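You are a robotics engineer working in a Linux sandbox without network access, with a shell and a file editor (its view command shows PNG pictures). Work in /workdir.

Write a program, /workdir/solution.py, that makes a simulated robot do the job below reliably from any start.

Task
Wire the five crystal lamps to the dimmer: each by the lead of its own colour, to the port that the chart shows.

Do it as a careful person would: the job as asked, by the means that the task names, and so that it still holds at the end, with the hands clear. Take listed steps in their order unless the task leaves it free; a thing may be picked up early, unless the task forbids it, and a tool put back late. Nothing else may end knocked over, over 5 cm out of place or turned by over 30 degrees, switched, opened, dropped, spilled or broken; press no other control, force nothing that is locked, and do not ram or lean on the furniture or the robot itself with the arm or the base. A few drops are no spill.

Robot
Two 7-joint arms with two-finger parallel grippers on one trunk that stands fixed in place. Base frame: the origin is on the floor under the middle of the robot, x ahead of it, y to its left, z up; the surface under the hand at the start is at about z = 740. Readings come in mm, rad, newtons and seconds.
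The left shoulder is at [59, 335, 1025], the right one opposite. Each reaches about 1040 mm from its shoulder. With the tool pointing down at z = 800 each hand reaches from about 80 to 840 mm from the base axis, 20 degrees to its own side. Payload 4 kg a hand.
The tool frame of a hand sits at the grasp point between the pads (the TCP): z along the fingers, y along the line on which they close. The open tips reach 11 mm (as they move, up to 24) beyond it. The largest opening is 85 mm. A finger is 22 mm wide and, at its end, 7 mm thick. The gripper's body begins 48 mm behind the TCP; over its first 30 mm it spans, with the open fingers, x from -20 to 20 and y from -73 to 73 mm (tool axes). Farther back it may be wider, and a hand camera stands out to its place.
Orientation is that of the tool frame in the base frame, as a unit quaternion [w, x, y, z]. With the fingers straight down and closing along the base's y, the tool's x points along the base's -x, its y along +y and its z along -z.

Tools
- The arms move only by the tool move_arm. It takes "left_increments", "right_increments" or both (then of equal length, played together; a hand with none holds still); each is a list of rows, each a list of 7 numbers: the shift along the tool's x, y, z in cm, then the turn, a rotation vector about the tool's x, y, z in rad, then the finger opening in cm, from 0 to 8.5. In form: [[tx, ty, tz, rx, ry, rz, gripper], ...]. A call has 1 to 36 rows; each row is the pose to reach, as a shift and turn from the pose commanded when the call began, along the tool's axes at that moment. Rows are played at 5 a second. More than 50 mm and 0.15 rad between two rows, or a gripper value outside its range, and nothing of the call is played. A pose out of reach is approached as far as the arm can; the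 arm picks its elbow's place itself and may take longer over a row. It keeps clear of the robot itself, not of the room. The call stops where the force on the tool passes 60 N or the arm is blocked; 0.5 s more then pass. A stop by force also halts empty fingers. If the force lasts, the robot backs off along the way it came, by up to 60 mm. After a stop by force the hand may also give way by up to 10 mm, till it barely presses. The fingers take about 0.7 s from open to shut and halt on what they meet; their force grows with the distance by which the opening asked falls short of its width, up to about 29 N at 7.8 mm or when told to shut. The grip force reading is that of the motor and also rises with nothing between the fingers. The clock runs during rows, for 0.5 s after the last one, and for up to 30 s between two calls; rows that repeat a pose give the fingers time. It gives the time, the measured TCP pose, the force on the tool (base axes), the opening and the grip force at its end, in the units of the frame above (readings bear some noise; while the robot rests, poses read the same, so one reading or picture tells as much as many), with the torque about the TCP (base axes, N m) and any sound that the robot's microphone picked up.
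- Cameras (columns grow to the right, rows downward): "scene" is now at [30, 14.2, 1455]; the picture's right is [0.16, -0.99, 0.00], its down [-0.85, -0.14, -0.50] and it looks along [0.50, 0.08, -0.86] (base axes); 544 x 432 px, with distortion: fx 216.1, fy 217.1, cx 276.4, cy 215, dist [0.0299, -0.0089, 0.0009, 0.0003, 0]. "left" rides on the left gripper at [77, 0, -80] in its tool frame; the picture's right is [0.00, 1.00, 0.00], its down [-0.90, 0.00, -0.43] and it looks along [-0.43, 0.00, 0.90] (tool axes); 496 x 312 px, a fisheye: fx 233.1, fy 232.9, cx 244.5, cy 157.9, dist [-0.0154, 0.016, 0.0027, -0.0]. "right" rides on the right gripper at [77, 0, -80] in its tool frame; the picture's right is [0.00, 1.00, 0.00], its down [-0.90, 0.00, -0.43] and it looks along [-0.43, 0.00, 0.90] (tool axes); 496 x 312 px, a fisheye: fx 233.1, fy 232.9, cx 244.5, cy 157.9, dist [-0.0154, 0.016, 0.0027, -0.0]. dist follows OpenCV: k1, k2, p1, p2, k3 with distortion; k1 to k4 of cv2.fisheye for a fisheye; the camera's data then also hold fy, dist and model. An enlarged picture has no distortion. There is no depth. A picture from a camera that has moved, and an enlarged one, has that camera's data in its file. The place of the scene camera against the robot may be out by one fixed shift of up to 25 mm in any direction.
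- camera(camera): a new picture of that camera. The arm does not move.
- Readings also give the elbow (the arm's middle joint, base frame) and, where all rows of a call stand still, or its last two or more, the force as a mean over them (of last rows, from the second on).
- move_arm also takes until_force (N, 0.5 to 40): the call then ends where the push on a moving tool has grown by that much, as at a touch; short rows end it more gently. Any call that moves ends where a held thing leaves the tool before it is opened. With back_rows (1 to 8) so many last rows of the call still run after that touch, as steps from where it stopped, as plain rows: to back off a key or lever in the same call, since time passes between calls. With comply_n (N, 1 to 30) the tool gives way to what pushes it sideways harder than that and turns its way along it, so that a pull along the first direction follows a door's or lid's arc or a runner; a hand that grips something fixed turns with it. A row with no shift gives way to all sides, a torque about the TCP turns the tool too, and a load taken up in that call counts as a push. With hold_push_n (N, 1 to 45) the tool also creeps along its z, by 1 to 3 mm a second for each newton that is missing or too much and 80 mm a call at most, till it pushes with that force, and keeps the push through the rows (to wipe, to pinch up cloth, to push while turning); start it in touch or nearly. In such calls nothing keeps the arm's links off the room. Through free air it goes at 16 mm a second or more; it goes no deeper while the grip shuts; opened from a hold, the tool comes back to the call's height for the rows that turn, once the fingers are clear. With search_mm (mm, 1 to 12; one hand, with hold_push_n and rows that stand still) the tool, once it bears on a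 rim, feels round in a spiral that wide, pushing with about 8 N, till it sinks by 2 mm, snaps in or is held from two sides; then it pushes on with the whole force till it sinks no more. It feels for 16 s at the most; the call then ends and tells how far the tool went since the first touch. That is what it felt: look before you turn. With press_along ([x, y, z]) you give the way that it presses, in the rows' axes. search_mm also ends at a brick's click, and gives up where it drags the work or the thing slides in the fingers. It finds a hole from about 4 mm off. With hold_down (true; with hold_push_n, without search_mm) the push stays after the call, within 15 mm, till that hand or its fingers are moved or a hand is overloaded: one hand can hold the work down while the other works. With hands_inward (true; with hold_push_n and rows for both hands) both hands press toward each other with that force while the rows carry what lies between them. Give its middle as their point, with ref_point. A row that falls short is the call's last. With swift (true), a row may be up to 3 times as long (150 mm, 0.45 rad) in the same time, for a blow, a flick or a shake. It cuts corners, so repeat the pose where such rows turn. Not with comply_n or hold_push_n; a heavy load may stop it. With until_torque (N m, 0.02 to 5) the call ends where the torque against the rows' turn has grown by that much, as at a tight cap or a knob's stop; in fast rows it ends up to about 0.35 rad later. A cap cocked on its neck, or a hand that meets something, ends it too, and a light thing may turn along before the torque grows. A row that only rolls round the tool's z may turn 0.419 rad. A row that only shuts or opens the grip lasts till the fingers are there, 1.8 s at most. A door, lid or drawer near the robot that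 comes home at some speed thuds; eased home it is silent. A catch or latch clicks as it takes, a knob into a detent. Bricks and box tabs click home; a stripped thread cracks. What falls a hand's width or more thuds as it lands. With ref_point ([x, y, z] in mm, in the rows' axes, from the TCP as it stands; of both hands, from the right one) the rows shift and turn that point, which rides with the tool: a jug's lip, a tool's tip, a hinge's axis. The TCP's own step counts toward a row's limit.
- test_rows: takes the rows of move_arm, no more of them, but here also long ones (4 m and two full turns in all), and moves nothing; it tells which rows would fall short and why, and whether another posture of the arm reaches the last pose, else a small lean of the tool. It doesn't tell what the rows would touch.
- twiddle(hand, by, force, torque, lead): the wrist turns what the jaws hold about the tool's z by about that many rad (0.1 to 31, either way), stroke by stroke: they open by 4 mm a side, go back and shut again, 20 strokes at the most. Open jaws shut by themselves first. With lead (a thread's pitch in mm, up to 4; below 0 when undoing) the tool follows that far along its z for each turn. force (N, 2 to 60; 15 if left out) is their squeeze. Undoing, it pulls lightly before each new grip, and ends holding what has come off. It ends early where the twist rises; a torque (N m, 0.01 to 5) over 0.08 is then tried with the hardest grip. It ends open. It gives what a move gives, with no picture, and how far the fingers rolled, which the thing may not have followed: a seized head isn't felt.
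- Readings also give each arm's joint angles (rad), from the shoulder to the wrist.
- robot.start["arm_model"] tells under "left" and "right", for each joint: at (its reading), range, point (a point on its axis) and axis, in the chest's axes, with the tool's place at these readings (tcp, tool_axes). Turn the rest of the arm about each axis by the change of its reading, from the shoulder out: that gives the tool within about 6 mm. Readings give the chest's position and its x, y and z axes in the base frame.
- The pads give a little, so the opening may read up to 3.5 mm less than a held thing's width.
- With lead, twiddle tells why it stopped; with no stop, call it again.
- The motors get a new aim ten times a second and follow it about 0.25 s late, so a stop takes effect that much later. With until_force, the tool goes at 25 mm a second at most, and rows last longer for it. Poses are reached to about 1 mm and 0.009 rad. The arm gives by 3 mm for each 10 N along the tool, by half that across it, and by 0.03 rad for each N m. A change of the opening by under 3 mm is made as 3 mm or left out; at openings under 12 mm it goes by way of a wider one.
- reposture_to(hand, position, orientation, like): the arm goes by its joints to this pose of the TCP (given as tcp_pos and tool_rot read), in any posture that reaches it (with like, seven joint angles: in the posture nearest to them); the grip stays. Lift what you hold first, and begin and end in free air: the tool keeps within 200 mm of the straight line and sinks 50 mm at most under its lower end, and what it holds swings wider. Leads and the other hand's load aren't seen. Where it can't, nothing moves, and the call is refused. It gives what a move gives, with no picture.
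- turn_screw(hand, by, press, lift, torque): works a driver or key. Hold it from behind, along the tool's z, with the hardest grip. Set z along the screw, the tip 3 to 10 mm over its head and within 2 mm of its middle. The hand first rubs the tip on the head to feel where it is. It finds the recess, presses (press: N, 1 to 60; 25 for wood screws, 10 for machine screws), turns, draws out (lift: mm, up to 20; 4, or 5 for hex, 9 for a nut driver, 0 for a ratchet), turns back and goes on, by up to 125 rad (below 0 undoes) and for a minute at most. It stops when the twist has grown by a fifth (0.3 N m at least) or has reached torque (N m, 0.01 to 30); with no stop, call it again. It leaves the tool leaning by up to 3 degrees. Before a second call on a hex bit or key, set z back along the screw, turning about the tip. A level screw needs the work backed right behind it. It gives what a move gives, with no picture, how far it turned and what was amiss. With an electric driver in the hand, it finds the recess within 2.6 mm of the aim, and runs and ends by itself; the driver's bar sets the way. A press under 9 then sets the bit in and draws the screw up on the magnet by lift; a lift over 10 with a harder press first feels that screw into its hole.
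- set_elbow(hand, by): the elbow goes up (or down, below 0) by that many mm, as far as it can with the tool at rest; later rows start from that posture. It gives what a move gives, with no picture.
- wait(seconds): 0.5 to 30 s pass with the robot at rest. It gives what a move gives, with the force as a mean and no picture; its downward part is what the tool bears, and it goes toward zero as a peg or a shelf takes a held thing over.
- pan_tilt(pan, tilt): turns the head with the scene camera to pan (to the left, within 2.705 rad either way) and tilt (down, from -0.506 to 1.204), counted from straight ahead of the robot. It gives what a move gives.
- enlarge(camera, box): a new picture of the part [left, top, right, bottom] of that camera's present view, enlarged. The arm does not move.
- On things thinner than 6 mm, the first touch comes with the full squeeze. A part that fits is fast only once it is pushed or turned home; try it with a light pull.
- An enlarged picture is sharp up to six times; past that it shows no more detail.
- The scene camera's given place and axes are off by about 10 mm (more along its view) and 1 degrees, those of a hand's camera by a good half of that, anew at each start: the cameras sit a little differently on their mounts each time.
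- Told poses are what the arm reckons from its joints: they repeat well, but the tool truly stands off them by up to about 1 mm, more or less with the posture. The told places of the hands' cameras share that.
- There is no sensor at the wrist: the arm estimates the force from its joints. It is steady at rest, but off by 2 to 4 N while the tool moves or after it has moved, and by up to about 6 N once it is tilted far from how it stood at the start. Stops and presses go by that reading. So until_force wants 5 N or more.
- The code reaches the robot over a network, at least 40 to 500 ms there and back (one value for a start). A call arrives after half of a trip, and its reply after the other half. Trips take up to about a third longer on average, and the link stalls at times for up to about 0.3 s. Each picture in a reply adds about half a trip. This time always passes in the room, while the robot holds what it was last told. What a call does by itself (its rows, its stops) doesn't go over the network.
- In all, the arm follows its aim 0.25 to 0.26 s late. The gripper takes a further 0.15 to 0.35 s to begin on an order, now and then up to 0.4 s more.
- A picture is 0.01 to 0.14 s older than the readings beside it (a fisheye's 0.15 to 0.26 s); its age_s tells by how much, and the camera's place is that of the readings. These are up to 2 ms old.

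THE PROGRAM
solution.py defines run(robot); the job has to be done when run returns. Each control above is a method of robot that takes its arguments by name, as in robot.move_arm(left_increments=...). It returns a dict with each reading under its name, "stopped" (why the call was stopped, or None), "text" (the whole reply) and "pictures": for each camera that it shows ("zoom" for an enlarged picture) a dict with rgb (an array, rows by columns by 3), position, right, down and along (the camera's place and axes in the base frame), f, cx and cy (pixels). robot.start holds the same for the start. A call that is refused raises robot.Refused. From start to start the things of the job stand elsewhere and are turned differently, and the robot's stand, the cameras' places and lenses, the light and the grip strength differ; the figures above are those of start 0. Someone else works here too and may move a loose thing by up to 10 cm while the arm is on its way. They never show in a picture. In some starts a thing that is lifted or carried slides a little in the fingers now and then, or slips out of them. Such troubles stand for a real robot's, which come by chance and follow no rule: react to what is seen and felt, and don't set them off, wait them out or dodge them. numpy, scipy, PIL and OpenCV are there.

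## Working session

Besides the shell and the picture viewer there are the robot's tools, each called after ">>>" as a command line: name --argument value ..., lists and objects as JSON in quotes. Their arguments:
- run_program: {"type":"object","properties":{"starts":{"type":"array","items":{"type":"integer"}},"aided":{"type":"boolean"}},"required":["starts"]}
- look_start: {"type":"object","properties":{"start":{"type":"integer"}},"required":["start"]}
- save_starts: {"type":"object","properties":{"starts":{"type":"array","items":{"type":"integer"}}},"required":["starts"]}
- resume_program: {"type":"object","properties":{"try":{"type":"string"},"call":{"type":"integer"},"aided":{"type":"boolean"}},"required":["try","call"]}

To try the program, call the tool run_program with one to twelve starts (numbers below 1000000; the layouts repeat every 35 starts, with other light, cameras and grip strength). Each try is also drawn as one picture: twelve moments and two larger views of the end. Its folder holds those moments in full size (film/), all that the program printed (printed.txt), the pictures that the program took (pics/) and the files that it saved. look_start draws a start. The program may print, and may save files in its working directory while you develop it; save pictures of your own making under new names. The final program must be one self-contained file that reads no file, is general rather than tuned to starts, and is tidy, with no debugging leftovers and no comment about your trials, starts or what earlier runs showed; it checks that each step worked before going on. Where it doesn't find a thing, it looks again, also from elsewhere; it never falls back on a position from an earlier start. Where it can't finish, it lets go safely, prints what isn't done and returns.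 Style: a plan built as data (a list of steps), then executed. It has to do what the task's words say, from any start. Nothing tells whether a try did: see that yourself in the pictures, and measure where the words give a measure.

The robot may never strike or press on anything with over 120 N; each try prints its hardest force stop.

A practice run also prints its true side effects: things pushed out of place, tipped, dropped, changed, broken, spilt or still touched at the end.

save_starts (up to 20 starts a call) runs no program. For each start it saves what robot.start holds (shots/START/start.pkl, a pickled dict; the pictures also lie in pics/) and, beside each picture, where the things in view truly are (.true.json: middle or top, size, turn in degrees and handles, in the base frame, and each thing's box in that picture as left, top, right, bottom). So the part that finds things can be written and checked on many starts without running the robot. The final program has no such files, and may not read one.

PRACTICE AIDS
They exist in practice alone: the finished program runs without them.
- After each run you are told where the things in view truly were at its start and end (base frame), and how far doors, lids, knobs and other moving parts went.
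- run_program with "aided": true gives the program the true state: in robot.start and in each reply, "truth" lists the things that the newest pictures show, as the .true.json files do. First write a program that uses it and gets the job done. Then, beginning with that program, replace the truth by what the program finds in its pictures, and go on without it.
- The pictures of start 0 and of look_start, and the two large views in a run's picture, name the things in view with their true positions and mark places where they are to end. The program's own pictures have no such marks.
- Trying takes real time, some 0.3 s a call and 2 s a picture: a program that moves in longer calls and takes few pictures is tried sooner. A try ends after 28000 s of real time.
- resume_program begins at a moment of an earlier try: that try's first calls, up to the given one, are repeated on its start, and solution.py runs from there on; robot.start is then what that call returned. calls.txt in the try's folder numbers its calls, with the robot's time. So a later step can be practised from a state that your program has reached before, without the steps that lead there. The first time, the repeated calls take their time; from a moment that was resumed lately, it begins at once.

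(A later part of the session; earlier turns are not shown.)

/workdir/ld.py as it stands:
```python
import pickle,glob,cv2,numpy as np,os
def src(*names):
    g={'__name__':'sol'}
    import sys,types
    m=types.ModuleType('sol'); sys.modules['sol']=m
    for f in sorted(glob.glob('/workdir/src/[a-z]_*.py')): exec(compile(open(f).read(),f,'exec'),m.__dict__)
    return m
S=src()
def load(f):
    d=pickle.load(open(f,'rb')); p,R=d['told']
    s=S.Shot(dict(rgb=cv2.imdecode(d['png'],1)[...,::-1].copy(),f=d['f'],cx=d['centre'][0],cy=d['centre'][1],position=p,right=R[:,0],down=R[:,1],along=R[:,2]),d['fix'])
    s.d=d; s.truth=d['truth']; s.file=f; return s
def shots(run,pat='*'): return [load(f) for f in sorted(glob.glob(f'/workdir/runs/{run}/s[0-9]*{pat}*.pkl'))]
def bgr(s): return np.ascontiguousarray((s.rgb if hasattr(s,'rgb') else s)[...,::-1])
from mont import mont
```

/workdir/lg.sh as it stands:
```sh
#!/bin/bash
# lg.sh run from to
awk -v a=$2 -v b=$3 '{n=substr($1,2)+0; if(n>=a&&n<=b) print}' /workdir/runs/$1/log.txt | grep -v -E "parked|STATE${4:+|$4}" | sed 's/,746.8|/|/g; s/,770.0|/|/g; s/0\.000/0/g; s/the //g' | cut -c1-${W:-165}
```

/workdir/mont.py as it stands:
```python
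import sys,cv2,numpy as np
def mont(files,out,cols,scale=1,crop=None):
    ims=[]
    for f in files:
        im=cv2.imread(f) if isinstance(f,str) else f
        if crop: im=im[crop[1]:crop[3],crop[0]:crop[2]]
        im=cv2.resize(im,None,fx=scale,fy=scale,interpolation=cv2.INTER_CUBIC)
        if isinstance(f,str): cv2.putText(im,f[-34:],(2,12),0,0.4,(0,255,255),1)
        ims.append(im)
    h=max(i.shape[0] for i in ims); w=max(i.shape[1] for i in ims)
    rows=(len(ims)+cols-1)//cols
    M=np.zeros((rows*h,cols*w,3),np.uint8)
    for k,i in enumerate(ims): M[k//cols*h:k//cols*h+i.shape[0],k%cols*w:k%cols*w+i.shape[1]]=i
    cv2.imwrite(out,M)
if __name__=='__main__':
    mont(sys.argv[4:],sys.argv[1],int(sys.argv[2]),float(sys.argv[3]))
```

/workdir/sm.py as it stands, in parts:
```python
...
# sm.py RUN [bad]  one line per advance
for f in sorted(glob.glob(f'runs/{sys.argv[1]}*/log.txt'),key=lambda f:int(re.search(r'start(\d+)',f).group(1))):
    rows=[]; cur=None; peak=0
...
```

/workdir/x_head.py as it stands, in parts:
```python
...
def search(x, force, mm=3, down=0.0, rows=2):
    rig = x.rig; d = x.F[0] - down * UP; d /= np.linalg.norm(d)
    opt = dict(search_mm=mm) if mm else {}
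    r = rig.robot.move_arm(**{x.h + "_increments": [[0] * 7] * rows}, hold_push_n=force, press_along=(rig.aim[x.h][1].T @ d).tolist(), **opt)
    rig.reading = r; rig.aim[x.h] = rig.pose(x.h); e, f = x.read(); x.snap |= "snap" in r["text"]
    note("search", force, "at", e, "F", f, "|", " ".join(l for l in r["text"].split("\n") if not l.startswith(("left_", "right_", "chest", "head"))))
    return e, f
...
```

View /workdir/v/a.png

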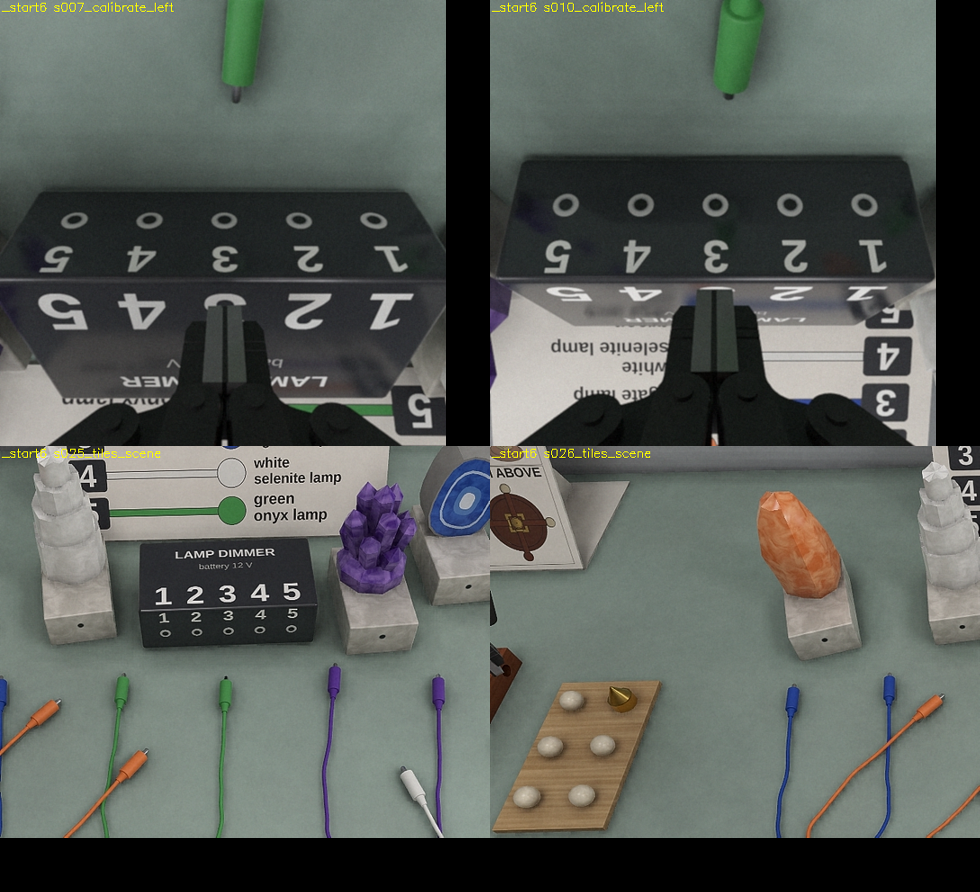

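```bash
cd /workdir && cat > pr.py <<'E'
import sys,re,glob,numpy as np
# pr.py RUN: one token per press
for f in sorted(glob.glob(f'runs/{sys.argv[1]}*/log.txt'),key=lambda f:int(re.search(r'start(\d+)',f).group(1))):
    rows=[]; out=[]; seen={}
    for l in open(f):
        r=l.rstrip().split(' ',3)[3].strip()
        if m:=re.match(r'to \[(.*?)\] \[(.*?)\] \[(.*?)\] ?(SNAP)?',r): rows.append([*map(float,(m[1]+' '+m[2]+' '+m[3]).split()),bool(m[4])])
        elif m:=re.match(r'RESULT the (\w+) lead in (port \d|its lamp) (\w+) (\w+)',r):
            a=np.array(rows,float); rows=[]
            key=m[1][0]+m[2][-1].replace('p','L'); seen[key]=seen.get(key,0)+1
            if seen[key]>2 or not len(a): continue
            pre=a[a[:,9]==0]; k=np.argmin(pre[:,6]); thrust=np.diff(a[:,0])[1:].max()>11
            out.append(f"{key}{m[3][0]}:{-pre[k,6]:.0f}/{pre[k,8]:.0f}"+(f"T{-a[-1,6]:.0f}" if thrust else "")+(f"d{a[-1,3]:.0f}" if a[-1,3]>3 else "")+("" if m[4]=='True' else "X"))
    print(f.split('/')[1][4:],' '.join(out))
E
python3 pr.py 033; python3 pr.py 031; python3 pr.py 028; python3 pr.py 029; python3 pr.py 030; grep -n "RESULT.*lamp.*False" runs/033_start8/log.txt
```

```text
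start0 p1l:8/-0 pLr:12/3 o2l:14/3 oLl:18/4T10d13 wLl:10/2 w4r:13/0T21 g5l:15/3T18d8 gLr:12/3 bLr:17/2T24d6 b3l:18/3T27d3
start1 gLr:16/4T24d4 g5l:17/4 p1l:14/2 pLr:16/2T15d6 o2l:12/3 oLl:15/4 wLl:12/3 w4r:11/3 bLr:17/4T26d5 b3l:18/3T26d5
start2 p1l:11/2T20d5 pLr:14/3T21d3 o2l:14/2T26 oLl:12/3 wLl:13/2T23d4 w4r:12/3 gLr:15/2T29 bLr:16/4T25 b3l:13/2T26
start3 o2l:13/3T24 oLl:16/3T30 gLr:16/2T29 g5r:15/3T18d8 pLr:18/1T25d4 p1l:14/2T24 bLr:7/1 b3r:7/-1 w4r:17/3d10 wLl:9/3
start4 gLr:14/2T27 g5l:18/6T8d6X g5l:13/3d6X pLr:12/1 p1l:4/-1 o2l:15/3d5X oLl:13/3T24 o2r:13/3T15d9 bLr:12/2T22 b3l:14/2T15d9 wLl:10/3 w4l:16/4d8X w4r:11/2T9d13X
start6 o2l:8/-1 oLl:14/2T22d4 wLl:13/2 w4r:13/2T27d4 pLr:9/2 p1l:15/2T21d6 gLr:5/-1 g5r:15/3T6d14 bLr:15/3T23d6 b3l:13/2T7d8X b3r:16/2T12d12X
start7 gLr:18/2 g5r:13/3d3 o2l:12/3 wLl:14/4T9d18 w4r:17/3T28 pLr:18/3T24d6 p1l:6/1 bLr:15/3T23 b3r:13/3T28
start8 pLr:6/3 p1l:6/-2 wLl:23/6T8X wLl:14/2T21d6 w4r:7/-0 g5r:10/4 gLr:16/2T11d15X o2l:13/2T13d12X oLl:7/-1 o2r:14/1T11d16X bLr:12/2 b3l:18/3T19d13
start5 pLr:12/5 p1l:22/12 gLr:18/10 g5l:15/8d5 oLl:11/4 o2l:12/4 wLl:20/11 w4l:16/9d4 bLr:5/1 b3l:15/6
start6 o2l:6/0 oLl:28/9d13X oLl:23/11d3 wLl:17/8 w4r:17/10 pLr:9/3 p1l:20/10d3 gLr:7/0 g5r:19/10 bLr:17/9 b3l:28/10d16X b3r:24/10d11X
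start0 g5l:16/4 gLr:12/2 pLr:9/1 p1l:10/0 o2l:8/-1 oLl:24/2 w4r:8/1 wLl:21/5d4 b3l:16/4 bLl:23/4d13X bLr:17/8d6
start1 g5r:19/6d4 gLr:17/5 p1l:12/3 pLr:15/2 o2l:11/3 oLl:12/2 w4r:12/3 b3l:18/3 bLr:29/14d14X bLr:18/10d6
start2 g5l:14/3 gLr:16/7 pLr:24/9d7 p1l:20/4 o2l:12/2 oLl:29/7d6 w4l:15/2 wLl:10/-0 b3l:22/4 bLr:17/5
start3 g5r:12/6 gLr:17/6 p1l:13/5 pLr:17/8 oLl:18/5 o2l:10/3 w4r:12/4 wLr:14/4 b3r:7/-1 bLr:7/-1
start4 g5r:19/5 gLr:22/4 pLr:13/-1 p1l:4/-1 o2l:16/3 w4r:9/-0 wLr:20/3d4 b3l:21/4 bLr:15/2
start5 g5r:18/6 gLr:20/6 pLr:11/3 p1l:18/7d4 o2l:26/8d13X oLl:7/4 w4r:21/9d9X w4r:22/12d10X wLl:18/5 b3l:8/3 bLr:18/5
start6 g5r:6/2 gLr:16/7 pLr:18/8 p1l:6/3 oLl:16/8 wLl:13/5
start7 g5r:16/3 gLr:10/1 pLr:21/7 o2l:8/-0 w4r:17/3 b3l:17/1 bLr:15/-3
start0 
start4 
start5 
start2 
start4 
start5 
70:c136 s51 t213   RESULT the white lead in its lamp left False depth 2.5 aim 8.7
181:c293 s93 t568   RESULT the green lead in its lamp right False depth 15.3 aim 21.3
```

```bash
cd /workdir && grep -n -B14 "RESULT the green lead in port 5\|RESULT the blue lead in port 3" runs/028_start4/log.txt | grep -E " to |RESULT" | cut -d' ' -f1,4- | cut -c1-120; grep -h "hole .*dimmer" runs/028_start4/log.txt | sed 's/.*lamp dimmer//' | tr '\n' ' '; echo; ./lg.sh 033_start8 120 137 | grep -E " to |RES|hold|pitch" | cut -d' ' -f1,4-;  ./lg.sh 033_start8 275 293 | grep -E " to |RES|hold|pitch" | cut -d' ' -f1,4-
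```

```text
18-c65    to [-13.0 0.000 0.30] [-13.6 -0.33 -0.000] [-0.039 0.20 -0.60] 
19-c66    to [-8.0 0.000 0.30] [-8.5 -0.54 0.40] [-1.7 -0.33 -0.60] 
20-c67    to [-6.5 0.000 0.30] [-7.9 -0.11 0.10] [-3.5 -0.99 0.50] 
21-c68    to [-5.0 0.000 0.30] [-7.6 -0.17 -0.000] [-4.6 -0.40 0.40] 
22-c69    to [-0.64 0.000 1.0] [-4.6 -0.17 0.10] [-8.7 -1.0 -0.90] 
23-c70    to [1.4 0.000 0.30] [-4.5 -0.05 0.10] [-12.5 -2.7 2.0] 
24-c71    to [3.4 0.000 0.30] [-4.2 -0.09 0.20] [-13.4 -1.9 2.3] 
25-c72    to [5.4 0.000 0.30] [-3.9 -0.13 0.60] [-16.5 -3.6 3.5] 
26-c73    to [7.4 0.000 0.30] [-2.9 0.16 0.20] [-19.2 -4.5 4.8] 
27-c74    to [9.4 0.000 0.30] [-1.2 -0.31 0.30] [-17.4 -3.7 5.1] 
28-c75    to [11.4 0.000 0.30] [1.5 -0.08 0.40] [-16.7 -3.2 3.9] SNAP
29:c75   RESULT the green lead in port 5 right True mouth -7.6 depth 1.5 aim 11.4
218-c368    to [-13.0 0.000 0.30] [-13.0 -0.39 0.30] [0.31 0.56 -0.50] 
219-c369    to [-8.0 0.000 0.30] [-8.6 -0.22 0.60] [-1.7 1.3 -0.20] 
220-c370    to [-6.5 0.000 0.30] [-7.5 -0.63 1.00] [-4.0 1.6 0.60] 
221-c371    to [-5.0 0.000 0.30] [-7.3 -0.60 0.90] [-6.2 1.6 1.0] 
222-c372    to [-0.33 0.000 1.0] [-4.8 -0.14 0.30] [-8.7 3.3 -0.10] 
223-c373    to [1.7 0.000 0.30] [-4.4 -0.28 0.40] [-13.6 5.6 1.9] 
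224-c374    to [3.7 0.000 0.30] [-3.9 -0.29 0.30] [-14.6 5.3 2.5] 
225-c375    to [5.7 0.000 0.30] [-3.4 -0.20 0.40] [-18.3 5.5 4.2] 
226-c376    to [7.7 0.000 0.30] [-3.1 -0.15 0.60] [-20.7 6.1 4.4] 
227-c377    to [9.7 0.000 0.30] [0.54 -0.30 0.40] [-19.0 6.4 4.0] SNAP
228:c377   RESULT the blue lead in port 3 left True mouth -7.3 depth 0.54 aim 9.7
 [659.0 -31.0 774.0] -11.0]]]  [660.0 -31.0 774.0] -10.0]]]  [660.0 -31.0 774.0] -10.0]]]  [660.0 -31.0 774.0] -10.0]]]  [660.0 -31.0 774.0] -10.0]]] 
c124   hold 13.6 0 [T [-0.80 -0.08 -0.92] 0.23 84]
c125    to [-13.0 0 0.30] [-12.4 0.06 0.22] [-1.4 0.018 0.10] 
c126    to [-8.0 0 0.30] [-8.0 -0.29 -0.08] [0.17 -0.93 -0.40] 
c127    to [-6.5 0 0.30] [-7.5 -0.16 0.42] [-2.9 -0.15 1.3] 
c128    to [-5.0 0 0.30] [-7.5 -0.25 0.42] [-4.5 0.70 1.7] 
c129    to [-1.0 0 0.60] [-3.9 -0.53 3.7] [-6.9 3.1 7.1] 
c130    to [0.25 1.5 2.3] [-3.7 -0.38 3.9] [-7.0 1.6 5.3] 
c131    to [1.6 2.4 4.3] [-3.6 -0.23 4.1] [-7.6 -0.10 1.5] 
c132    to [2.9 2.3 3.9] [-3.3 -0.21 4.1] [-9.8 0.57 3.4] 
c133    to [4.2 2.6 4.9] [-3.3 -0.21 4.2] [-11.1 -0.30 1.9] 
c134    to [5.5 2.4 4.9] [-3.0 -0.14 4.2] [-12.5 0.25 2.6] 
c135    to [17.5 2.4 2.9] [2.7 -1.2 3.5] [-23.1 2.5 6.3] 
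c136    to [8.7 2.4 4.9] [2.5 -1.2 3.3] [-8.2 -2.2 -1.1] 
c136   RESULT white lead in its lamp left False depth 2.5 aim 8.7
c275   hold 13.3 0.036 [T [-1.3 -0.08 3.2] -174.1 78]
c275   pitch 13.2
c280   hold 13.3 0.004 [T [-3.1 0.07 -1.6] 179.4 91]
c281    to [-13.0 0 0.30] [-11.9 -1.0 0.56] [-1.1 -1.4 -2.3] 
c282    to [-8.0 0 0.30] [-7.4 -1.3 1.1] [0.81 2.5 1.8] 
c283    to [-6.5 0 0.30] [-6.0 -1.5 0.66] [-2.3 1.4 1.3] 
c284    to [-5.0 0 0.30] [-5.6 -1.2 0.66] [-4.2 2.1 2.0] 
c285    to [-3.5 0 0.30] [-5.6 -1.1 0.76] [-7.0 1.9 3.3] 
c286    to [0.93 0 0.60] [-2.3 -0.14 1.4] [-8.8 2.9 3.5] 
c287    to [2.2 1.5 1.3] [-2.2 -0.048 1.5] [-10.2 2.3 2.5] 
c288    to [3.5 2.6 1.7] [-2.0 0.043 1.6] [-12.1 2.0 4.1] 
c289    to [4.8 3.6 3.2] [-2.0 0.14 1.5] [-13.3 0.81 3.0] 
c290    to [6.1 4.0 3.9] [-1.7 0.13 1.6] [-14.7 0.78 2.1] 
c291    to [7.4 4.4 3.9] [-1.0 0.20 1.6] [-15.9 -0.67 2.4] 
c292    to [19.4 4.4 1.9] [15.3 1.4 1.7] [-8.6 0.30 2.2] 
c293    to [21.3 4.4 3.9] [15.3 1.4 1.7] [-10.9 1.2 -0.10] 
c293   RESULT green lead in its lamp right False depth 15.3 aim 21.3
```

```bash
cd /workdir && python3 sm.py 033_start7 | cut -c1-170 | sed -n '4,17p'; python3 sm.py 033_start3 | cut -c1-170 | sed -n '10,24p'; python3 sm.py 033_start2 | cut -c1-200 | sed -n '7,26p'
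```

```text
c115 s44 or (582,-80|0) l0.1 =>2 12N
c142 s51 or (562,75|6) l0.26 spot(607,94|0) !lay_down left hand was stopped: stopped in row 1 (left hand) !left hand was stopped: stopped in row 3 (left hand): force o
c161 s57 or (564,79|7) l0.26 spot(607,94|0) !left hand was stopped: stopped in row 3 (left hand): force o
c179 s63 or (605,95|-2) l0.26 !short left [-3.1 0.70 -1.7] [0.80 -1.3 -2.5]  1430.9] left j spot(643,130|0) !lay_down left hand was stopped: stopped in row 1 (left hand) 
c199 s69 or (608,96|-3) l0.1 spot(643,130|0)
c214 s74 or (642,131|0) l0.1 spot(655,82|0)
c229 s79 or (655,83|-4) l0.1 spot(619,46|0)
c244 s84 or (620,48|-12) l0.1 spot(631,-1|0)
c259 s89 or (630,-8|-29) opt[33,14,70] l0.1,light spot(583,-1|0) !STEP connect orange lead orange lead is not fully plugged in
c274 s94 wh (594,-194|2) r0.1 spot(619,-73|22)
c289 s99 wh (622,-71|50) l0.1,y-0.2 p10.9 =>L 14N
c322 s106 wh (595,-252|-79) opt[11,14,70] r0.1 p5.2 =>4 17N
c350 s113 pu (619,-224|19) r0.1 =>L 18N
c378 s120 pu (602,-126|6) fill0.74 opt[160.5,265.2,70] !DRAW purple (602,-126|6) 73 <l0,cord,y0> (537,-135|14) (446,-144|6) cord 0.000 l0.1,cord w3.2
c260 s82 bl (412,181|-29) opt[62,14,70] r0.1,light spot(389,142|0)
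c275 s87 bl (389,142|-30) opt[48.5,14,70] r0.1,light spot(389,94|0)
c290 s92 bl (393,93|-43) r0.1 p2.3 =>L 7N
c316 s99 bl (472,87|69) opt[116.8,14,70] r0.1,light spot(425,10|22)
c331 s104 bl (416,13|57) r0.1 =>3 7N
c356 s111 wh (451,-353|-17) opt[197,14,70] r0.1,light spot(401,-397|-17) !lay_down right hand was stopped: stopped in row 2 (right han !short right [-3.1 -0.26 -2.7] [0.7
c373 s116 wh (452,-354|-16) opt[98.5,14,70] r0.1,light spot(401,-409|-17) !lay_down right hand was stopped: stopped in row 2 (right han !short right [-3.3 0.21 -2.2] [2.1
c390 s121 wh (451,-354|-16) opt[90,14,70] r0.1,light spot(413,-421|-17) !lay_down right hand was stopped: stopped in row 2 (right han !short right [-3.5 0.30 -1.1] [3.6 -
c407 s126 wh (450,-355|-16) opt[82.2,14,70] r0.1,light spot(413,-421|-17) !lay_down right hand was stopped: stopped in row 2 (right han
c423 s131 wh (446,-357|-17) opt[27.5,14,70] r0.1,light spot(401,-421|-17) !lay_down right hand was stopped: stopped in row 2 (right han !short right [-3.3 0.65 -1.0] [1.2
c440 s136 wh (448,-358|-17) opt[38,14,70] r0.1,light spot(401,-421|-17) !lay_down right hand was stopped: stopped in row 2 (right han !short right [-3.2 -0.26 -1.9] [1.9 
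c457 s141 wh (448,-358|-16) opt[24.5,14,70] r0.1,light spot(401,-421|-17) !lay_down right hand was stopped: stopped in row 2 (right han !short right [-3.4 -0.24 -1.4] [1.
c474 s146 wh (448,-359|-16) opt[18.5,14,70] r0.1,light spot(401,-421|-17) !lay_down right hand was stopped: stopped in row 2 (right han
c490 s151 wh (443,-359|-17) opt[0.50,14,70] r0.1 spot(473,-169|0) !right hand was stopped: stopped in row 6 (right hand): force !STEP connect white lead white lead is not
c511 s159 wh (477,-169|10) opt[114.2,14,70] l0.1,light spot(509,-133|0)
c195 s65 wh (510,-143|-72) r0.1 =>4 12N
c223 s72 gr (559,120|-73) fill0.78 opt[364,171.5,70] !DRAW green (559,120|-73) 142 <l0,cord,y3> (571,182|-65) (339,208|-31) cord 0.000 l0.1,cord,y3.1 w6.8 !green lead was not gripped cleanly
c236 s77 gr (559,120|-73) fill0.78 opt[364.8,170,170] !fingers did not get down to table
c245 s81 gr (582,154|-67) opt[30.2,14,70] l0.1,light,y0.4 spot(586,1|0)
c260 s86 gr (614,155|-60) fill0.000 !green plug could not be made out
c267 s90 gr (577,1|-56) r0.1 p8.6 =>L 15N
c295 s97 gr (496,95|155) opt[64,14,70] l0.1,light,y-0.2 spot(550,-10|0)
c310 s102 gr (490,42|67) opt[147.2,14,70] l0.1,light spot(550,1|0)
c325 s107 gr (517,42|47) opt[66.5,18.5,70] l0.1,light spot(550,1|0)
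c340 s112 gr (519,40|44) opt[72,20.8,70] l0.1,light spot(550,1|0) !STEP connect green lead green lead is not fully plugged in
c355 s117 bl (621,407|16) fill0.67 opt[164,190.2,70] !DRAW blue (621,407|16) 87 <l0,cord,y0> (545,383|15) (452,409|-0) cord 0.000 l0.1,cord w3.2
c371 s122 bl (532,408|0) l0.1 spot(454,253|0)
c386 s127 bl (457,253|-32) r0.17,y0.4 =>L 16N
c414 s134 bl (486,200|83) opt[56.2,14,70] l0.1,light spot(586,1|0)
c429 s139 bl (585,0|10) l0.1 =>3 13N
c462 s149 gr (517,41|43) opt[70.5,16.2,70] l0.1,light spot(574,-10|22)
c475 s154 gr (545,17|31) opt[153.2,14.8,70] l0.1,light spot(598,-10|0) !lay_down left hand was stopped: stopped in row 3 (left hand)
c491 s159 gr (541,19|26) opt[144.5,54.5,70] l0.1,light w2.7 !green lead was not gripped cleanly
c502 s163 gr (549,19|28) fill0.60 !green plug could not be made out
c509 s167 gr !DRAW green (554,21|30) None None None None !green plug can't be got at
```

```bash
cd /workdir && cat tv.py; grep -n -A14 "def overviews" ld.py t9.py | head -30; python3 - <<'E'
import subprocess
from PIL import Image
ims=[]
import glob
for r in ('033_start2','033_start3','033_start7','033_start8'):
    print(sorted(glob.glob(f'runs/{r}/film/*'))[-3:])
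E
```

```text
import sys
from ld import *
# tv.py cols scale run:firstshot ...   top-view maps of overviews
def top(run,n):
    ss=[load(glob.glob(f'/workdir/runs/{run}/s{k:03d}_*.pkl')[0]) for k in (n,n+1,n+2)]
    c=ss[0].d['points'].mean(0)+[60,0,0]; c[2]=746
    m=S.Map.level(ss,c,(-350,40),(-540,540))
    im=np.clip(m.rgb,0,255).astype(np.uint8)[::-1,::-1,::-1].copy(); cv2.putText(im,f'{run[-7:]} s{n}',(4,380),0,0.8,(0,255,255),2); return im
def overviews(run):
    fs=sorted(glob.glob(f'/workdir/runs/{run}/s*_tiles_scene.pkl')); ns=[int(os.path.basename(f)[1:4]) for f in fs]
    return ns[6::3]
if __name__=='__main__':
    ims=[]
    for a in sys.argv[3:]:
        run,ns=a.split(':'); ov=overviews(run)
        for n in ns.split(','):
            ims.append(top(run,ov[int(n[1:])] if n[0]=='o' else int(n)))
    mont(ims,'v/a.png',int(sys.argv[1]),float(sys.argv[2]))
['runs/033_start2/film/09_947s.png', 'runs/033_start2/film/10_1175s.png', 'runs/033_start2/film/11_1366s.png']
['runs/033_start3/film/09_1010s.png', 'runs/033_start3/film/10_1181s.png', 'runs/033_start3/film/11_1356s.png']
['runs/033_start7/film/09_1369s.png', 'runs/033_start7/film/10_1688s.png', 'runs/033_start7/film/11_2078s.png']
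['runs/033_start8/film/09_1226s.png', 'runs/033_start8/film/10_1519s.png', 'runs/033_start8/film/11_1847s.png']
```

```bash
cd /workdir && python3 tv.py 2 0.75 033_start2:73,78,87,98,103,113,150,160 033_start3:112,152
```

```text
(no output)
```

View /workdir/v/a.png

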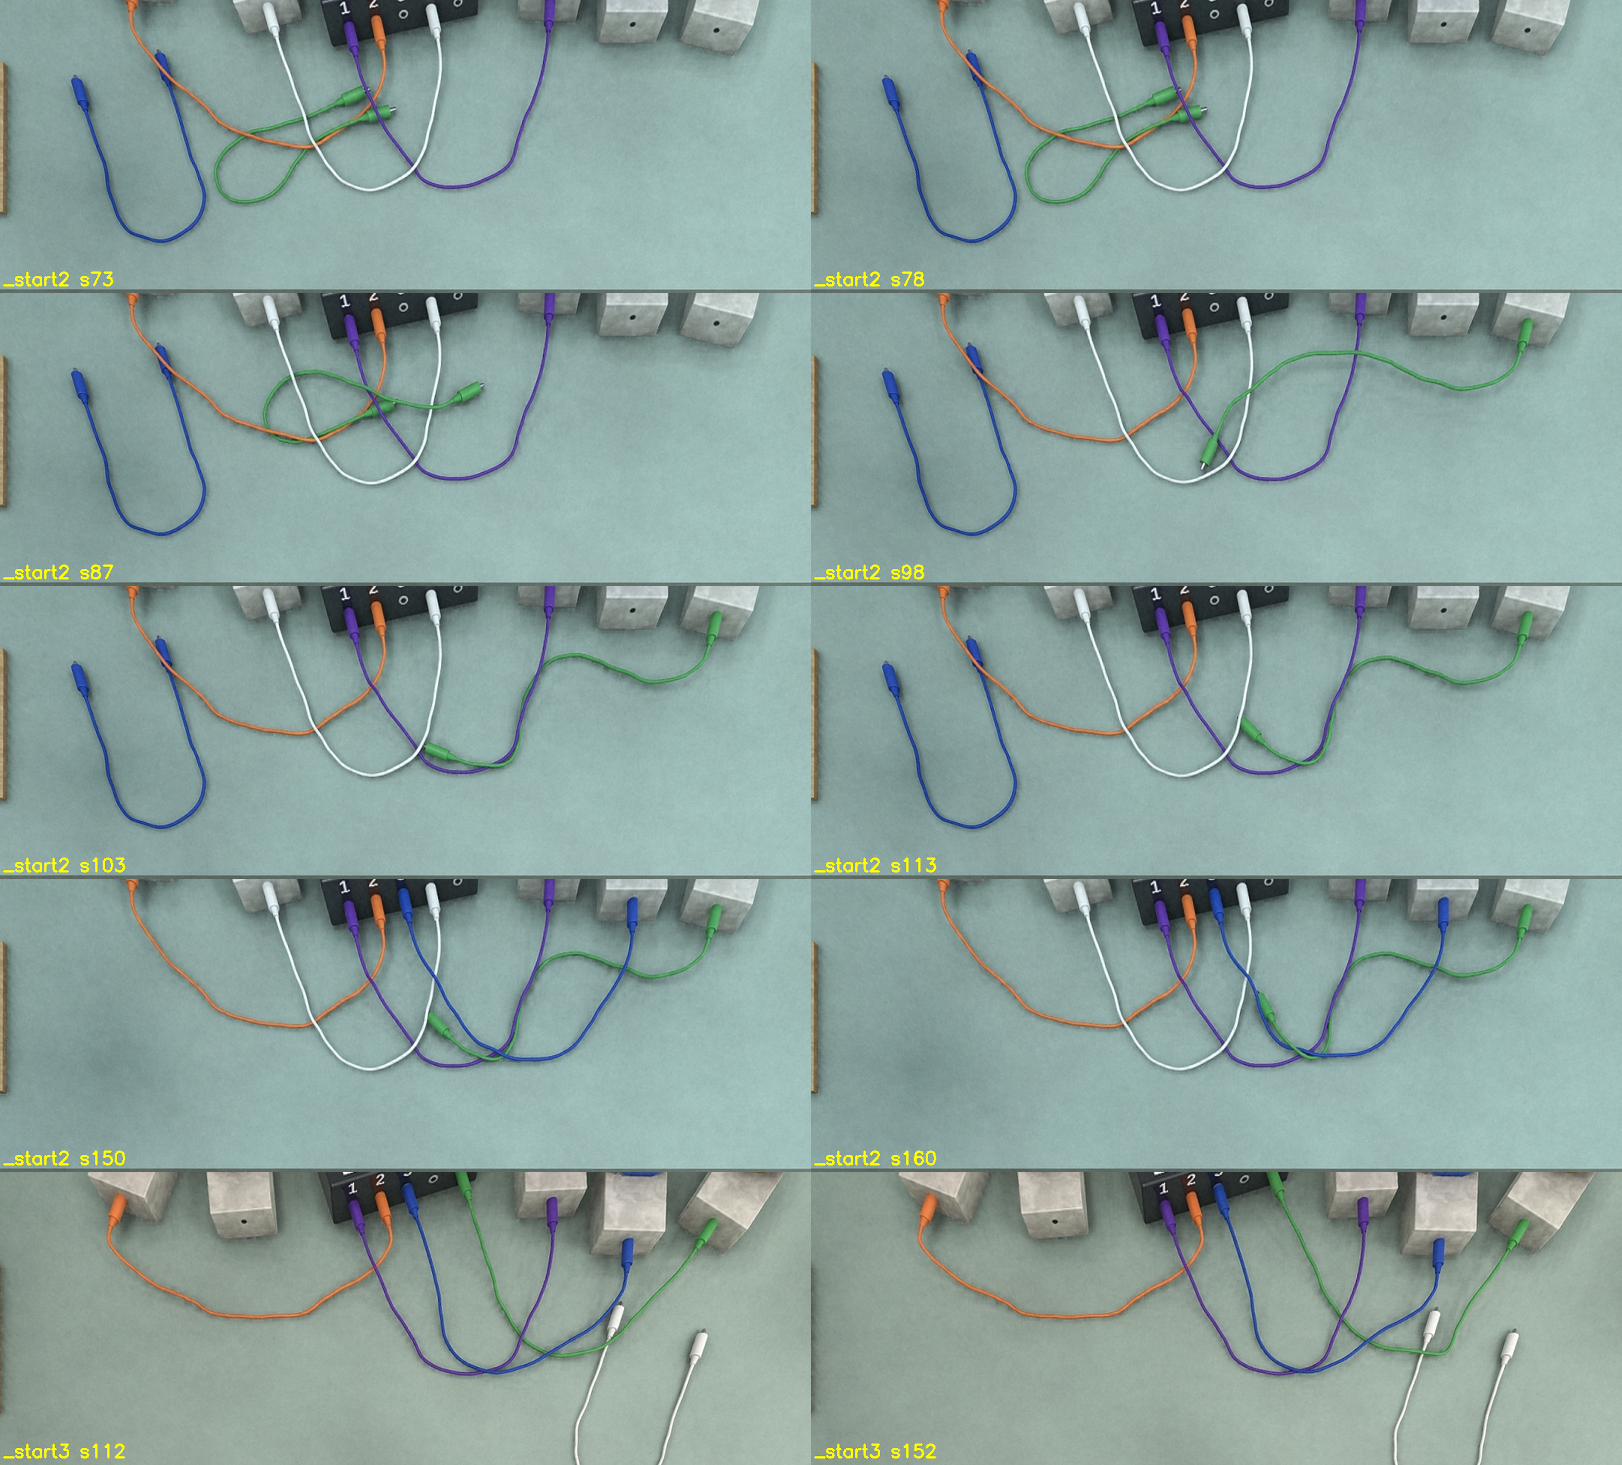

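```bash
cd /workdir && grep -E " head \[" runs/033_start7/log.txt | cut -c1-330; W=230 ./lg.sh 033_start7 147 199 "options|pitch|loose" | cut -d' ' -f1,2,4-; python3 sm.py 033_start8 | cut -c1-200 | sed -n '8,17p'; python3 tv.py 2 0.75 033_start7:52,58 033_start8:o6,o8,o10,o12
```

```text
c55 s27 t88 head [-7.4 -6.5 -12.7 0.009 0.004 0.012] purple:(722.1,-202.3,770.0|0.0) orange:(835.7,291.0,770.0|26.4) blue:(726.1,-303.3,770.0|-10.3) white:(694.1,188.7,770.0|3.4) green:(702.9,-432.0,770.0|-18.1)
c149 s55 examine orange <l0.26,firm,y0.0> head (567.1,76.3|7.5) fine (562.1,75.8|6.9) 0.94 [T [0.93 0.13 0.20] 0.05 90]
c152 s55   shut <l0.26,firm,y0.0> 13.4 [-0.50 -1.1 2.6] [0.73 0.020 1.1]
c153 s56   hold 13.4 0 [T [0.93 0.11 0.20] 0.05 90]
c155 s56   sight orange lead in its lamp 135 28.0 -24.0 128.8
c156 s57   hole 3 [-0.29 0.25 0] [26.4 26.4] [T [[selenite lamp [759.0 194.0 840.0] 3.0]]]
c157 s57   spot (607.1,94.3|0.0)
c158 s57   lay_down left hand was stopped: stopped in row 1 (left hand): force on tool changed by as much as was asked; commanded pose now lies on row's line, as far along as tool got [-0.10 0.20 -1.0]
c161 s57 TROUBLE left hand was stopped: stopped in row 3 (left hand): force on tool changed by as much as was asked; commanded pose now lies on row's line, as far along as tool got
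c168 s61 examine orange <l0.26,firm,y0.0> head (569.1,80.3|7.5) fine (564.0,79.8|7.5) 0.94 [T [1.0 0.08 0.20] -0.48 90]
c171 s61   shut <l0.26,firm,y0.0> 13.4 [-0.80 -0.50 -0.70] [0.33 -0.84 0.97]
c172 s62   hold 13.4 0 [T [0.91 -0.08 0.20] 0.52 90]
c174 s62   sight orange lead in its lamp 135 28.0 -24.0 128.7
c175 s63   hole 3 [0.42 -0.039 0] [26.4 26.4] [T [[selenite lamp [758.0 194.0 840.0] 4.0]]]
c176 s63   spot (607.1,94.3|0.0)
c179 s63 TROUBLE left hand was stopped: stopped in row 3 (left hand): force on tool changed by as much as was asked; commanded pose now lies on row's line, as far along as tool got
c186 s67 examine orange <l0.26,firm,y0.0> head (611.1,94.3|0.0) fine (605.5,95.5|-2.2) 0.95 [T [0.49 0.57 0.20] 0.22 90]
c189 s67   shut <l0.26,firm,y0.0> 13.4 [0.10 -1.3 3.0] [-2.7 -1.6 1.1]
c190 s68   hold 13.4 0 [T [0.57 0.17 0.20] -0.78 90]
c191 s68   short left [-3.1 0.70 -1.7] [0.80 -1.3 -2.5]  1430.9] left joints allow a turn about tool's z of: [1.047, -6.283] chest position: [0.1, 0.0, 1024.9] chest axes: [[1.0, 0.0, 0.0], [0.0, 1.0, 0.0], [0.0, 0.0, 1.0]] h
c193 s68   sight orange lead in its lamp 135 28.0 -24.0 128.8
c194 s69   hole 3 [-0.16 -0.08 0] [26.4 26.4] [T [[selenite lamp [758.0 194.0 840.0] 4.0]]]
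c195 s69   spot (643.1,130.3|0.0)
c196 s69   lay_down left hand was stopped: stopped in row 1 (left hand): force on tool changed by as much as was asked; commanded pose now lies on row's line, as far along as tool got [0.50 0.30 -0.20]
c199 s69 TROUBLE left hand was stopped: stopped in row 3 (left hand): force on tool changed by as much as was asked; commanded pose now lies on row's line, as far along as tool got
c215 s70 gr !short left [-4.2 -2.0 -1.4] [-0.30 1.2 1.9] 440.0] left join (525,50|-177) fill0.56 !green plug could not be made out
c223 s74 gr (564,163|-5) r0.1 =>5 10N
c249 s81 gr (539,27|-14) opt[74.5,14,70] r0.1,light spot(500,-115|-17)
c264 s86 gr (510,-122|-46) r0.1 p13.2 =>L 16N FAIL spot(548,-151|-22) !green lead in its lamp did not go home
c298 s93 gr !DRAW green (606,-213|-37) 249 <l0,cord,y0> (509,-129|39) (432,31|5) cord 18.2 !green cord does not lie free there
c305 s97 gr !DRAW green (606,-213|-37) 450 <l0,cord,y0> (509,-129|38) (432,31|4) cord 14.8 !green cord does not lie free there
c312 s101 gr !DRAW green (606,-213|-37) 646 <l0,cord,y0> (509,-129|38) (432,31|4) cord 15.8 !green cord does not lie free there
c319 s105 gr (477,-151|-152) fill0.43 !green plug could not be made out !STEP connect green lead green lead is not fully plugged in
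c326 s109 or (458,91|-0) l0.1 =>2 13N FAIL spot(473,136|0) !orange lead in port 2 did not go home
c359 s116 or (484,187|19) l0.1 =>L 7N
```

View /workdir/v/a.png

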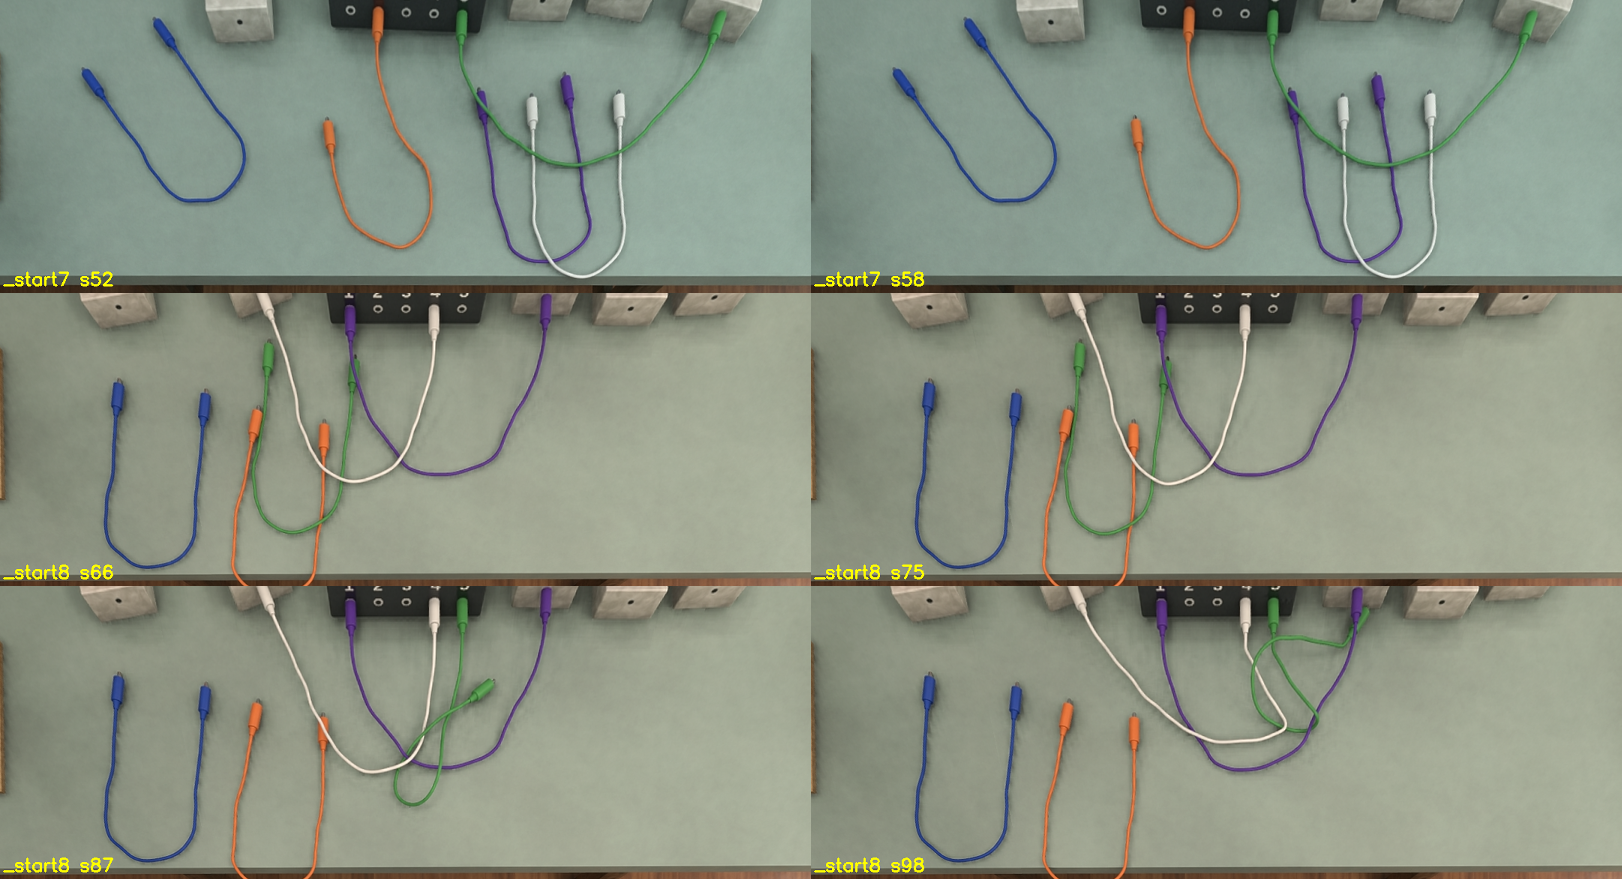

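```bash
cd /workdir && cp -r src src_old3 && cat src/e_measure.py | sed -n '60,186p'; cat ld.py
```

```text
def fit_hand_camera(sightings, dimmer, seam):
    """The camera's fix and the dimmer that agree with all (shot, port, pixel), and the misfit in mm.

    The seam, as (shot, the hand's pose, pixel), has to lie midway between the fingers.
    """
    def off_seam(fix):
        shot, (tcp, tool), pixel = seam
        shot.correct(fix)
        middle = tcp + tool @ SEAM
        return (shot.project(middle) - pixel)[:1] / shot.scale(middle)

    def placed(x):
        return Fixture(dimmer.centre + [x[6], x[7], 0], dimmer.yaw + x[8], True)

    def errors(x):
        return np.concatenate([(shot.correct(x[:6]).project(placed(x).socket(port)) - pixel) / shot.scale(dimmer.centre)
                               for shot, port, pixel in sightings])

    def residuals(x):
        return np.concatenate([errors(x) / 0.25, off_seam(x[:6]) / 0.02, x[:3] / 7, x[3:6] / 0.012])

    x = least_squares(residuals, np.zeros(9), loss="soft_l1", f_scale=2.0,
                      x_scale=[1, 1, 1, 0.01, 0.01, 0.01, 1, 1, 0.01]).x
    return x[:6], placed(x), float(np.median(np.abs(errors(x))))


def fit_head_camera(shot, pixels, points):
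    """The fix with which the head camera sees these points at these pixels."""
    def errors(fix):
        miss = shot.correct(fix).project(points) - pixels
        return np.concatenate([miss.ravel(), fix[:3] / 18, fix[3:] / 0.018])

    return least_squares(errors, np.zeros(6), loss="soft_l1", f_scale=2.0, x_scale=[1, 1, 1, 0.002, 0.002, 0.002]).x


def silhouette(shot, plug, margin=0.0):
    """How much of each pixel the plug's body and cone cover."""
    across = np.cross(UP, plug.axis)
    across /= np.linalg.norm(across)
    rim = circle(1.0, 24) @ np.array([across, np.cross(plug.axis, across)])
    mask = np.zeros(shot.rgb.shape[:2], np.uint8)
    for ends in (((BODY / 2, 6.9), (-BODY / 2, 6.9)), ((-BODY / 2, 4.5), (-BODY / 2 - CONE, 3.0))):
        uv = shot.project(np.concatenate([plug.centre + along * plug.axis + (radius + margin) * rim
                                          for along, radius in ends]))
        cv2.fillConvexPoly(mask, cv2.convexHull(np.round(16 * uv).astype(np.int32)), 255, cv2.LINE_AA, 4)
    return mask / np.float32(255)


def fit_plug(shot, like, plug):
    """A plug that lies on the table, fitted to its outline; and the share of that outline which it fills."""
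    evidence = cv2.GaussianBlur(like, (0, 0), 0.6 * shot.scale(plug.centre)) - 0.5

    def placed(x):
        return Plug(plug.centre + [x[0], x[1], 0], heading(plug.yaw + x[2] / 20))

    best = minimize(lambda x: -(evidence * silhouette(shot, placed(x))).sum(), np.zeros(3), method="Nelder-Mead",
                    options={"initial_simplex": np.vstack([np.zeros(3), 2 * np.eye(3)]), "xatol": 0.05, "fatol": 5}).x
    mask = silhouette(shot, placed(best))
    return placed(best), float((like * mask).sum() / max(mask.sum(), 1.0))


def plug_pitch(shot, plug):
    """How far the nose of a plug that rests on the table points down, from where its rims are seen."""
    rims = [(BODY / 2, 6.0, range(-40, 41, 10)), (-BODY / 2, 6.0, (-135, -127, -120, -112, 112, 120, 127, 135)),
            (-BODY / 2, 6.0, range(-45, 46, 15)), (-BODY / 2 - CONE, 3.0, range(-60, 61, 20))]
    along, across, up, weights = np.array([(place, radius * np.sin(angle), radius * np.cos(angle), 1 / len(angles))
                                           for place, radius, angles in rims for angle in np.radians(angles)]).T
    shifts, pitches = np.array(list(product(np.arange(-4, 4.1, 0.2), np.arange(-0.12, 0.24, 0.01)))).T
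    cos, sin = np.cos(pitches)[:, None], np.sin(pitches)[:, None]
    local = np.broadcast_arrays(shifts[:, None] + cos * along + sin * up, across, BODY / 2 * abs(sin) - sin * along + cos * up)
    points = plug.centre + np.stack(local, -1) @ plug.frame
    log = np.log(cv2.GaussianBlur(shot.rgb.astype(np.float32), (0, 0), 1.0) + 20)
    ahead, behind = (np.array([sample(layer, shot.project(points + step * plug.axis)) for layer in cv2.split(log)])
                     for step in (0.5, -0.5))
    return float(pitches[np.argmax(np.minimum(np.linalg.norm(ahead - behind, axis=0), 0.6) @ weights)])


def strange_share(shot, colour, plug):
    """The share of a held plug's outline in which something of another colour is seen."""
    inside = silhouette(shot, plug, -2.2) > 0.5
    return float(Tones(shot.rgb).unlike(colour)[inside].mean()) if inside.any() else 1.0


class Surroundings:
    """A close view of the table round a place on a lead: the lead's own points, and those of other leads."""

    def __init__(self, shot, colour, place, fixtures):
        self.view = view = Map.level([shot], place.centre, (-70, 60), (-60, 60), place.yaw, cell=0.5)
        tones, free = Tones(view.rgb, 2.0), view.shown & ~view.hidden_by(fixtures)
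        self.like = tones.likeness(colour) * free
        others = (np.max([tones.likeness(other) for other in COLOURS if other != colour], 0) > 0.5) & free
        self.own, self.others = (morph(mask, cv2.MORPH_OPEN, 5) for mask in (self.like > 0.5, others))
        self.grey = tones.strength < 0.4

    def coordinates(self, place):
        return np.moveaxis((self.view.points - place.centre) @ place.frame[:2].T, -1, 0)

    def cord_near(self, place):
        """The stretch of the lead's own cord that runs past this place, if there is one."""
        along, across = self.coordinates(place)
        labels, count = ndimage.label(self.own & (abs(along) < 14) & (abs(across) < 32))
        stretches = [(along[labels == k], across[labels == k]) for k in range(1, count + 1)]
        lines = [np.polyfit(a, b, 1) for a, b in stretches if np.ptp(a) > 22 and len(a) < 4 * 9 * 28]
        if not lines:
            return None
        slope, aside = min(lines, key=lambda line: abs(line[1]))
        return Plug(place.centre + aside * place.frame[1], heading(place.yaw + np.arctan(slope)))

    def obstacles(self, place):
        """What is not this plug or stretch of cord, with its coordinates."""
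        along, across = self.coordinates(place)
        pin = self.grey & (abs(along - BODY / 2 - PIN / 2) < 8) & (abs(across) < 4)
        found = self.others & ~pin | self.own & (abs(across) > 11) & (along > -BODY / 2 - CONE)
        return along[found], across[found]

    def in_the_way(self, place, half_width):
        """The area of other cords in a strip across this place, as long as the fingers are wide."""
        along, across = self.obstacles(place)
        return 0.25 * np.count_nonzero((abs(along - 2) < 17) & (abs(across) < half_width))

    def way_out(self, plug):
        """How far the plug has to be drawn back to get it from under what lies on its nose."""
        along, across = self.obstacles(plug)
        over = along[(abs(across) < 4) & (along > 0) & (along < 30)]
        return 38 - float(over.min()) if len(over) > 20 else 0.0
import pickle,glob,cv2,numpy as np,os
def src(*names):
    g={'__name__':'sol'}
    import sys,types
    m=types.ModuleType('sol'); sys.modules['sol']=m
    for f in sorted(glob.glob('/workdir/src/[a-z]_*.py')): exec(compile(open(f).read(),f,'exec'),m.__dict__)
    return m
S=src()
def load(f):
    d=pickle.load(open(f,'rb')); p,R=d['told']
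    s=S.Shot(dict(rgb=cv2.imdecode(d['png'],1)[...,::-1].copy(),f=d['f'],cx=d['centre'][0],cy=d['centre'][1],position=p,right=R[:,0],down=R[:,1],along=R[:,2]),d['fix'])
    s.d=d; s.truth=d['truth']; s.file=f; return s
def shots(run,pat='*'): return [load(f) for f in sorted(glob.glob(f'/workdir/runs/{run}/s[0-9]*{pat}*.pkl'))]
def bgr(s): return np.ascontiguousarray((s.rgb if hasattr(s,'rgb') else s)[...,::-1])
from mont import mont
```

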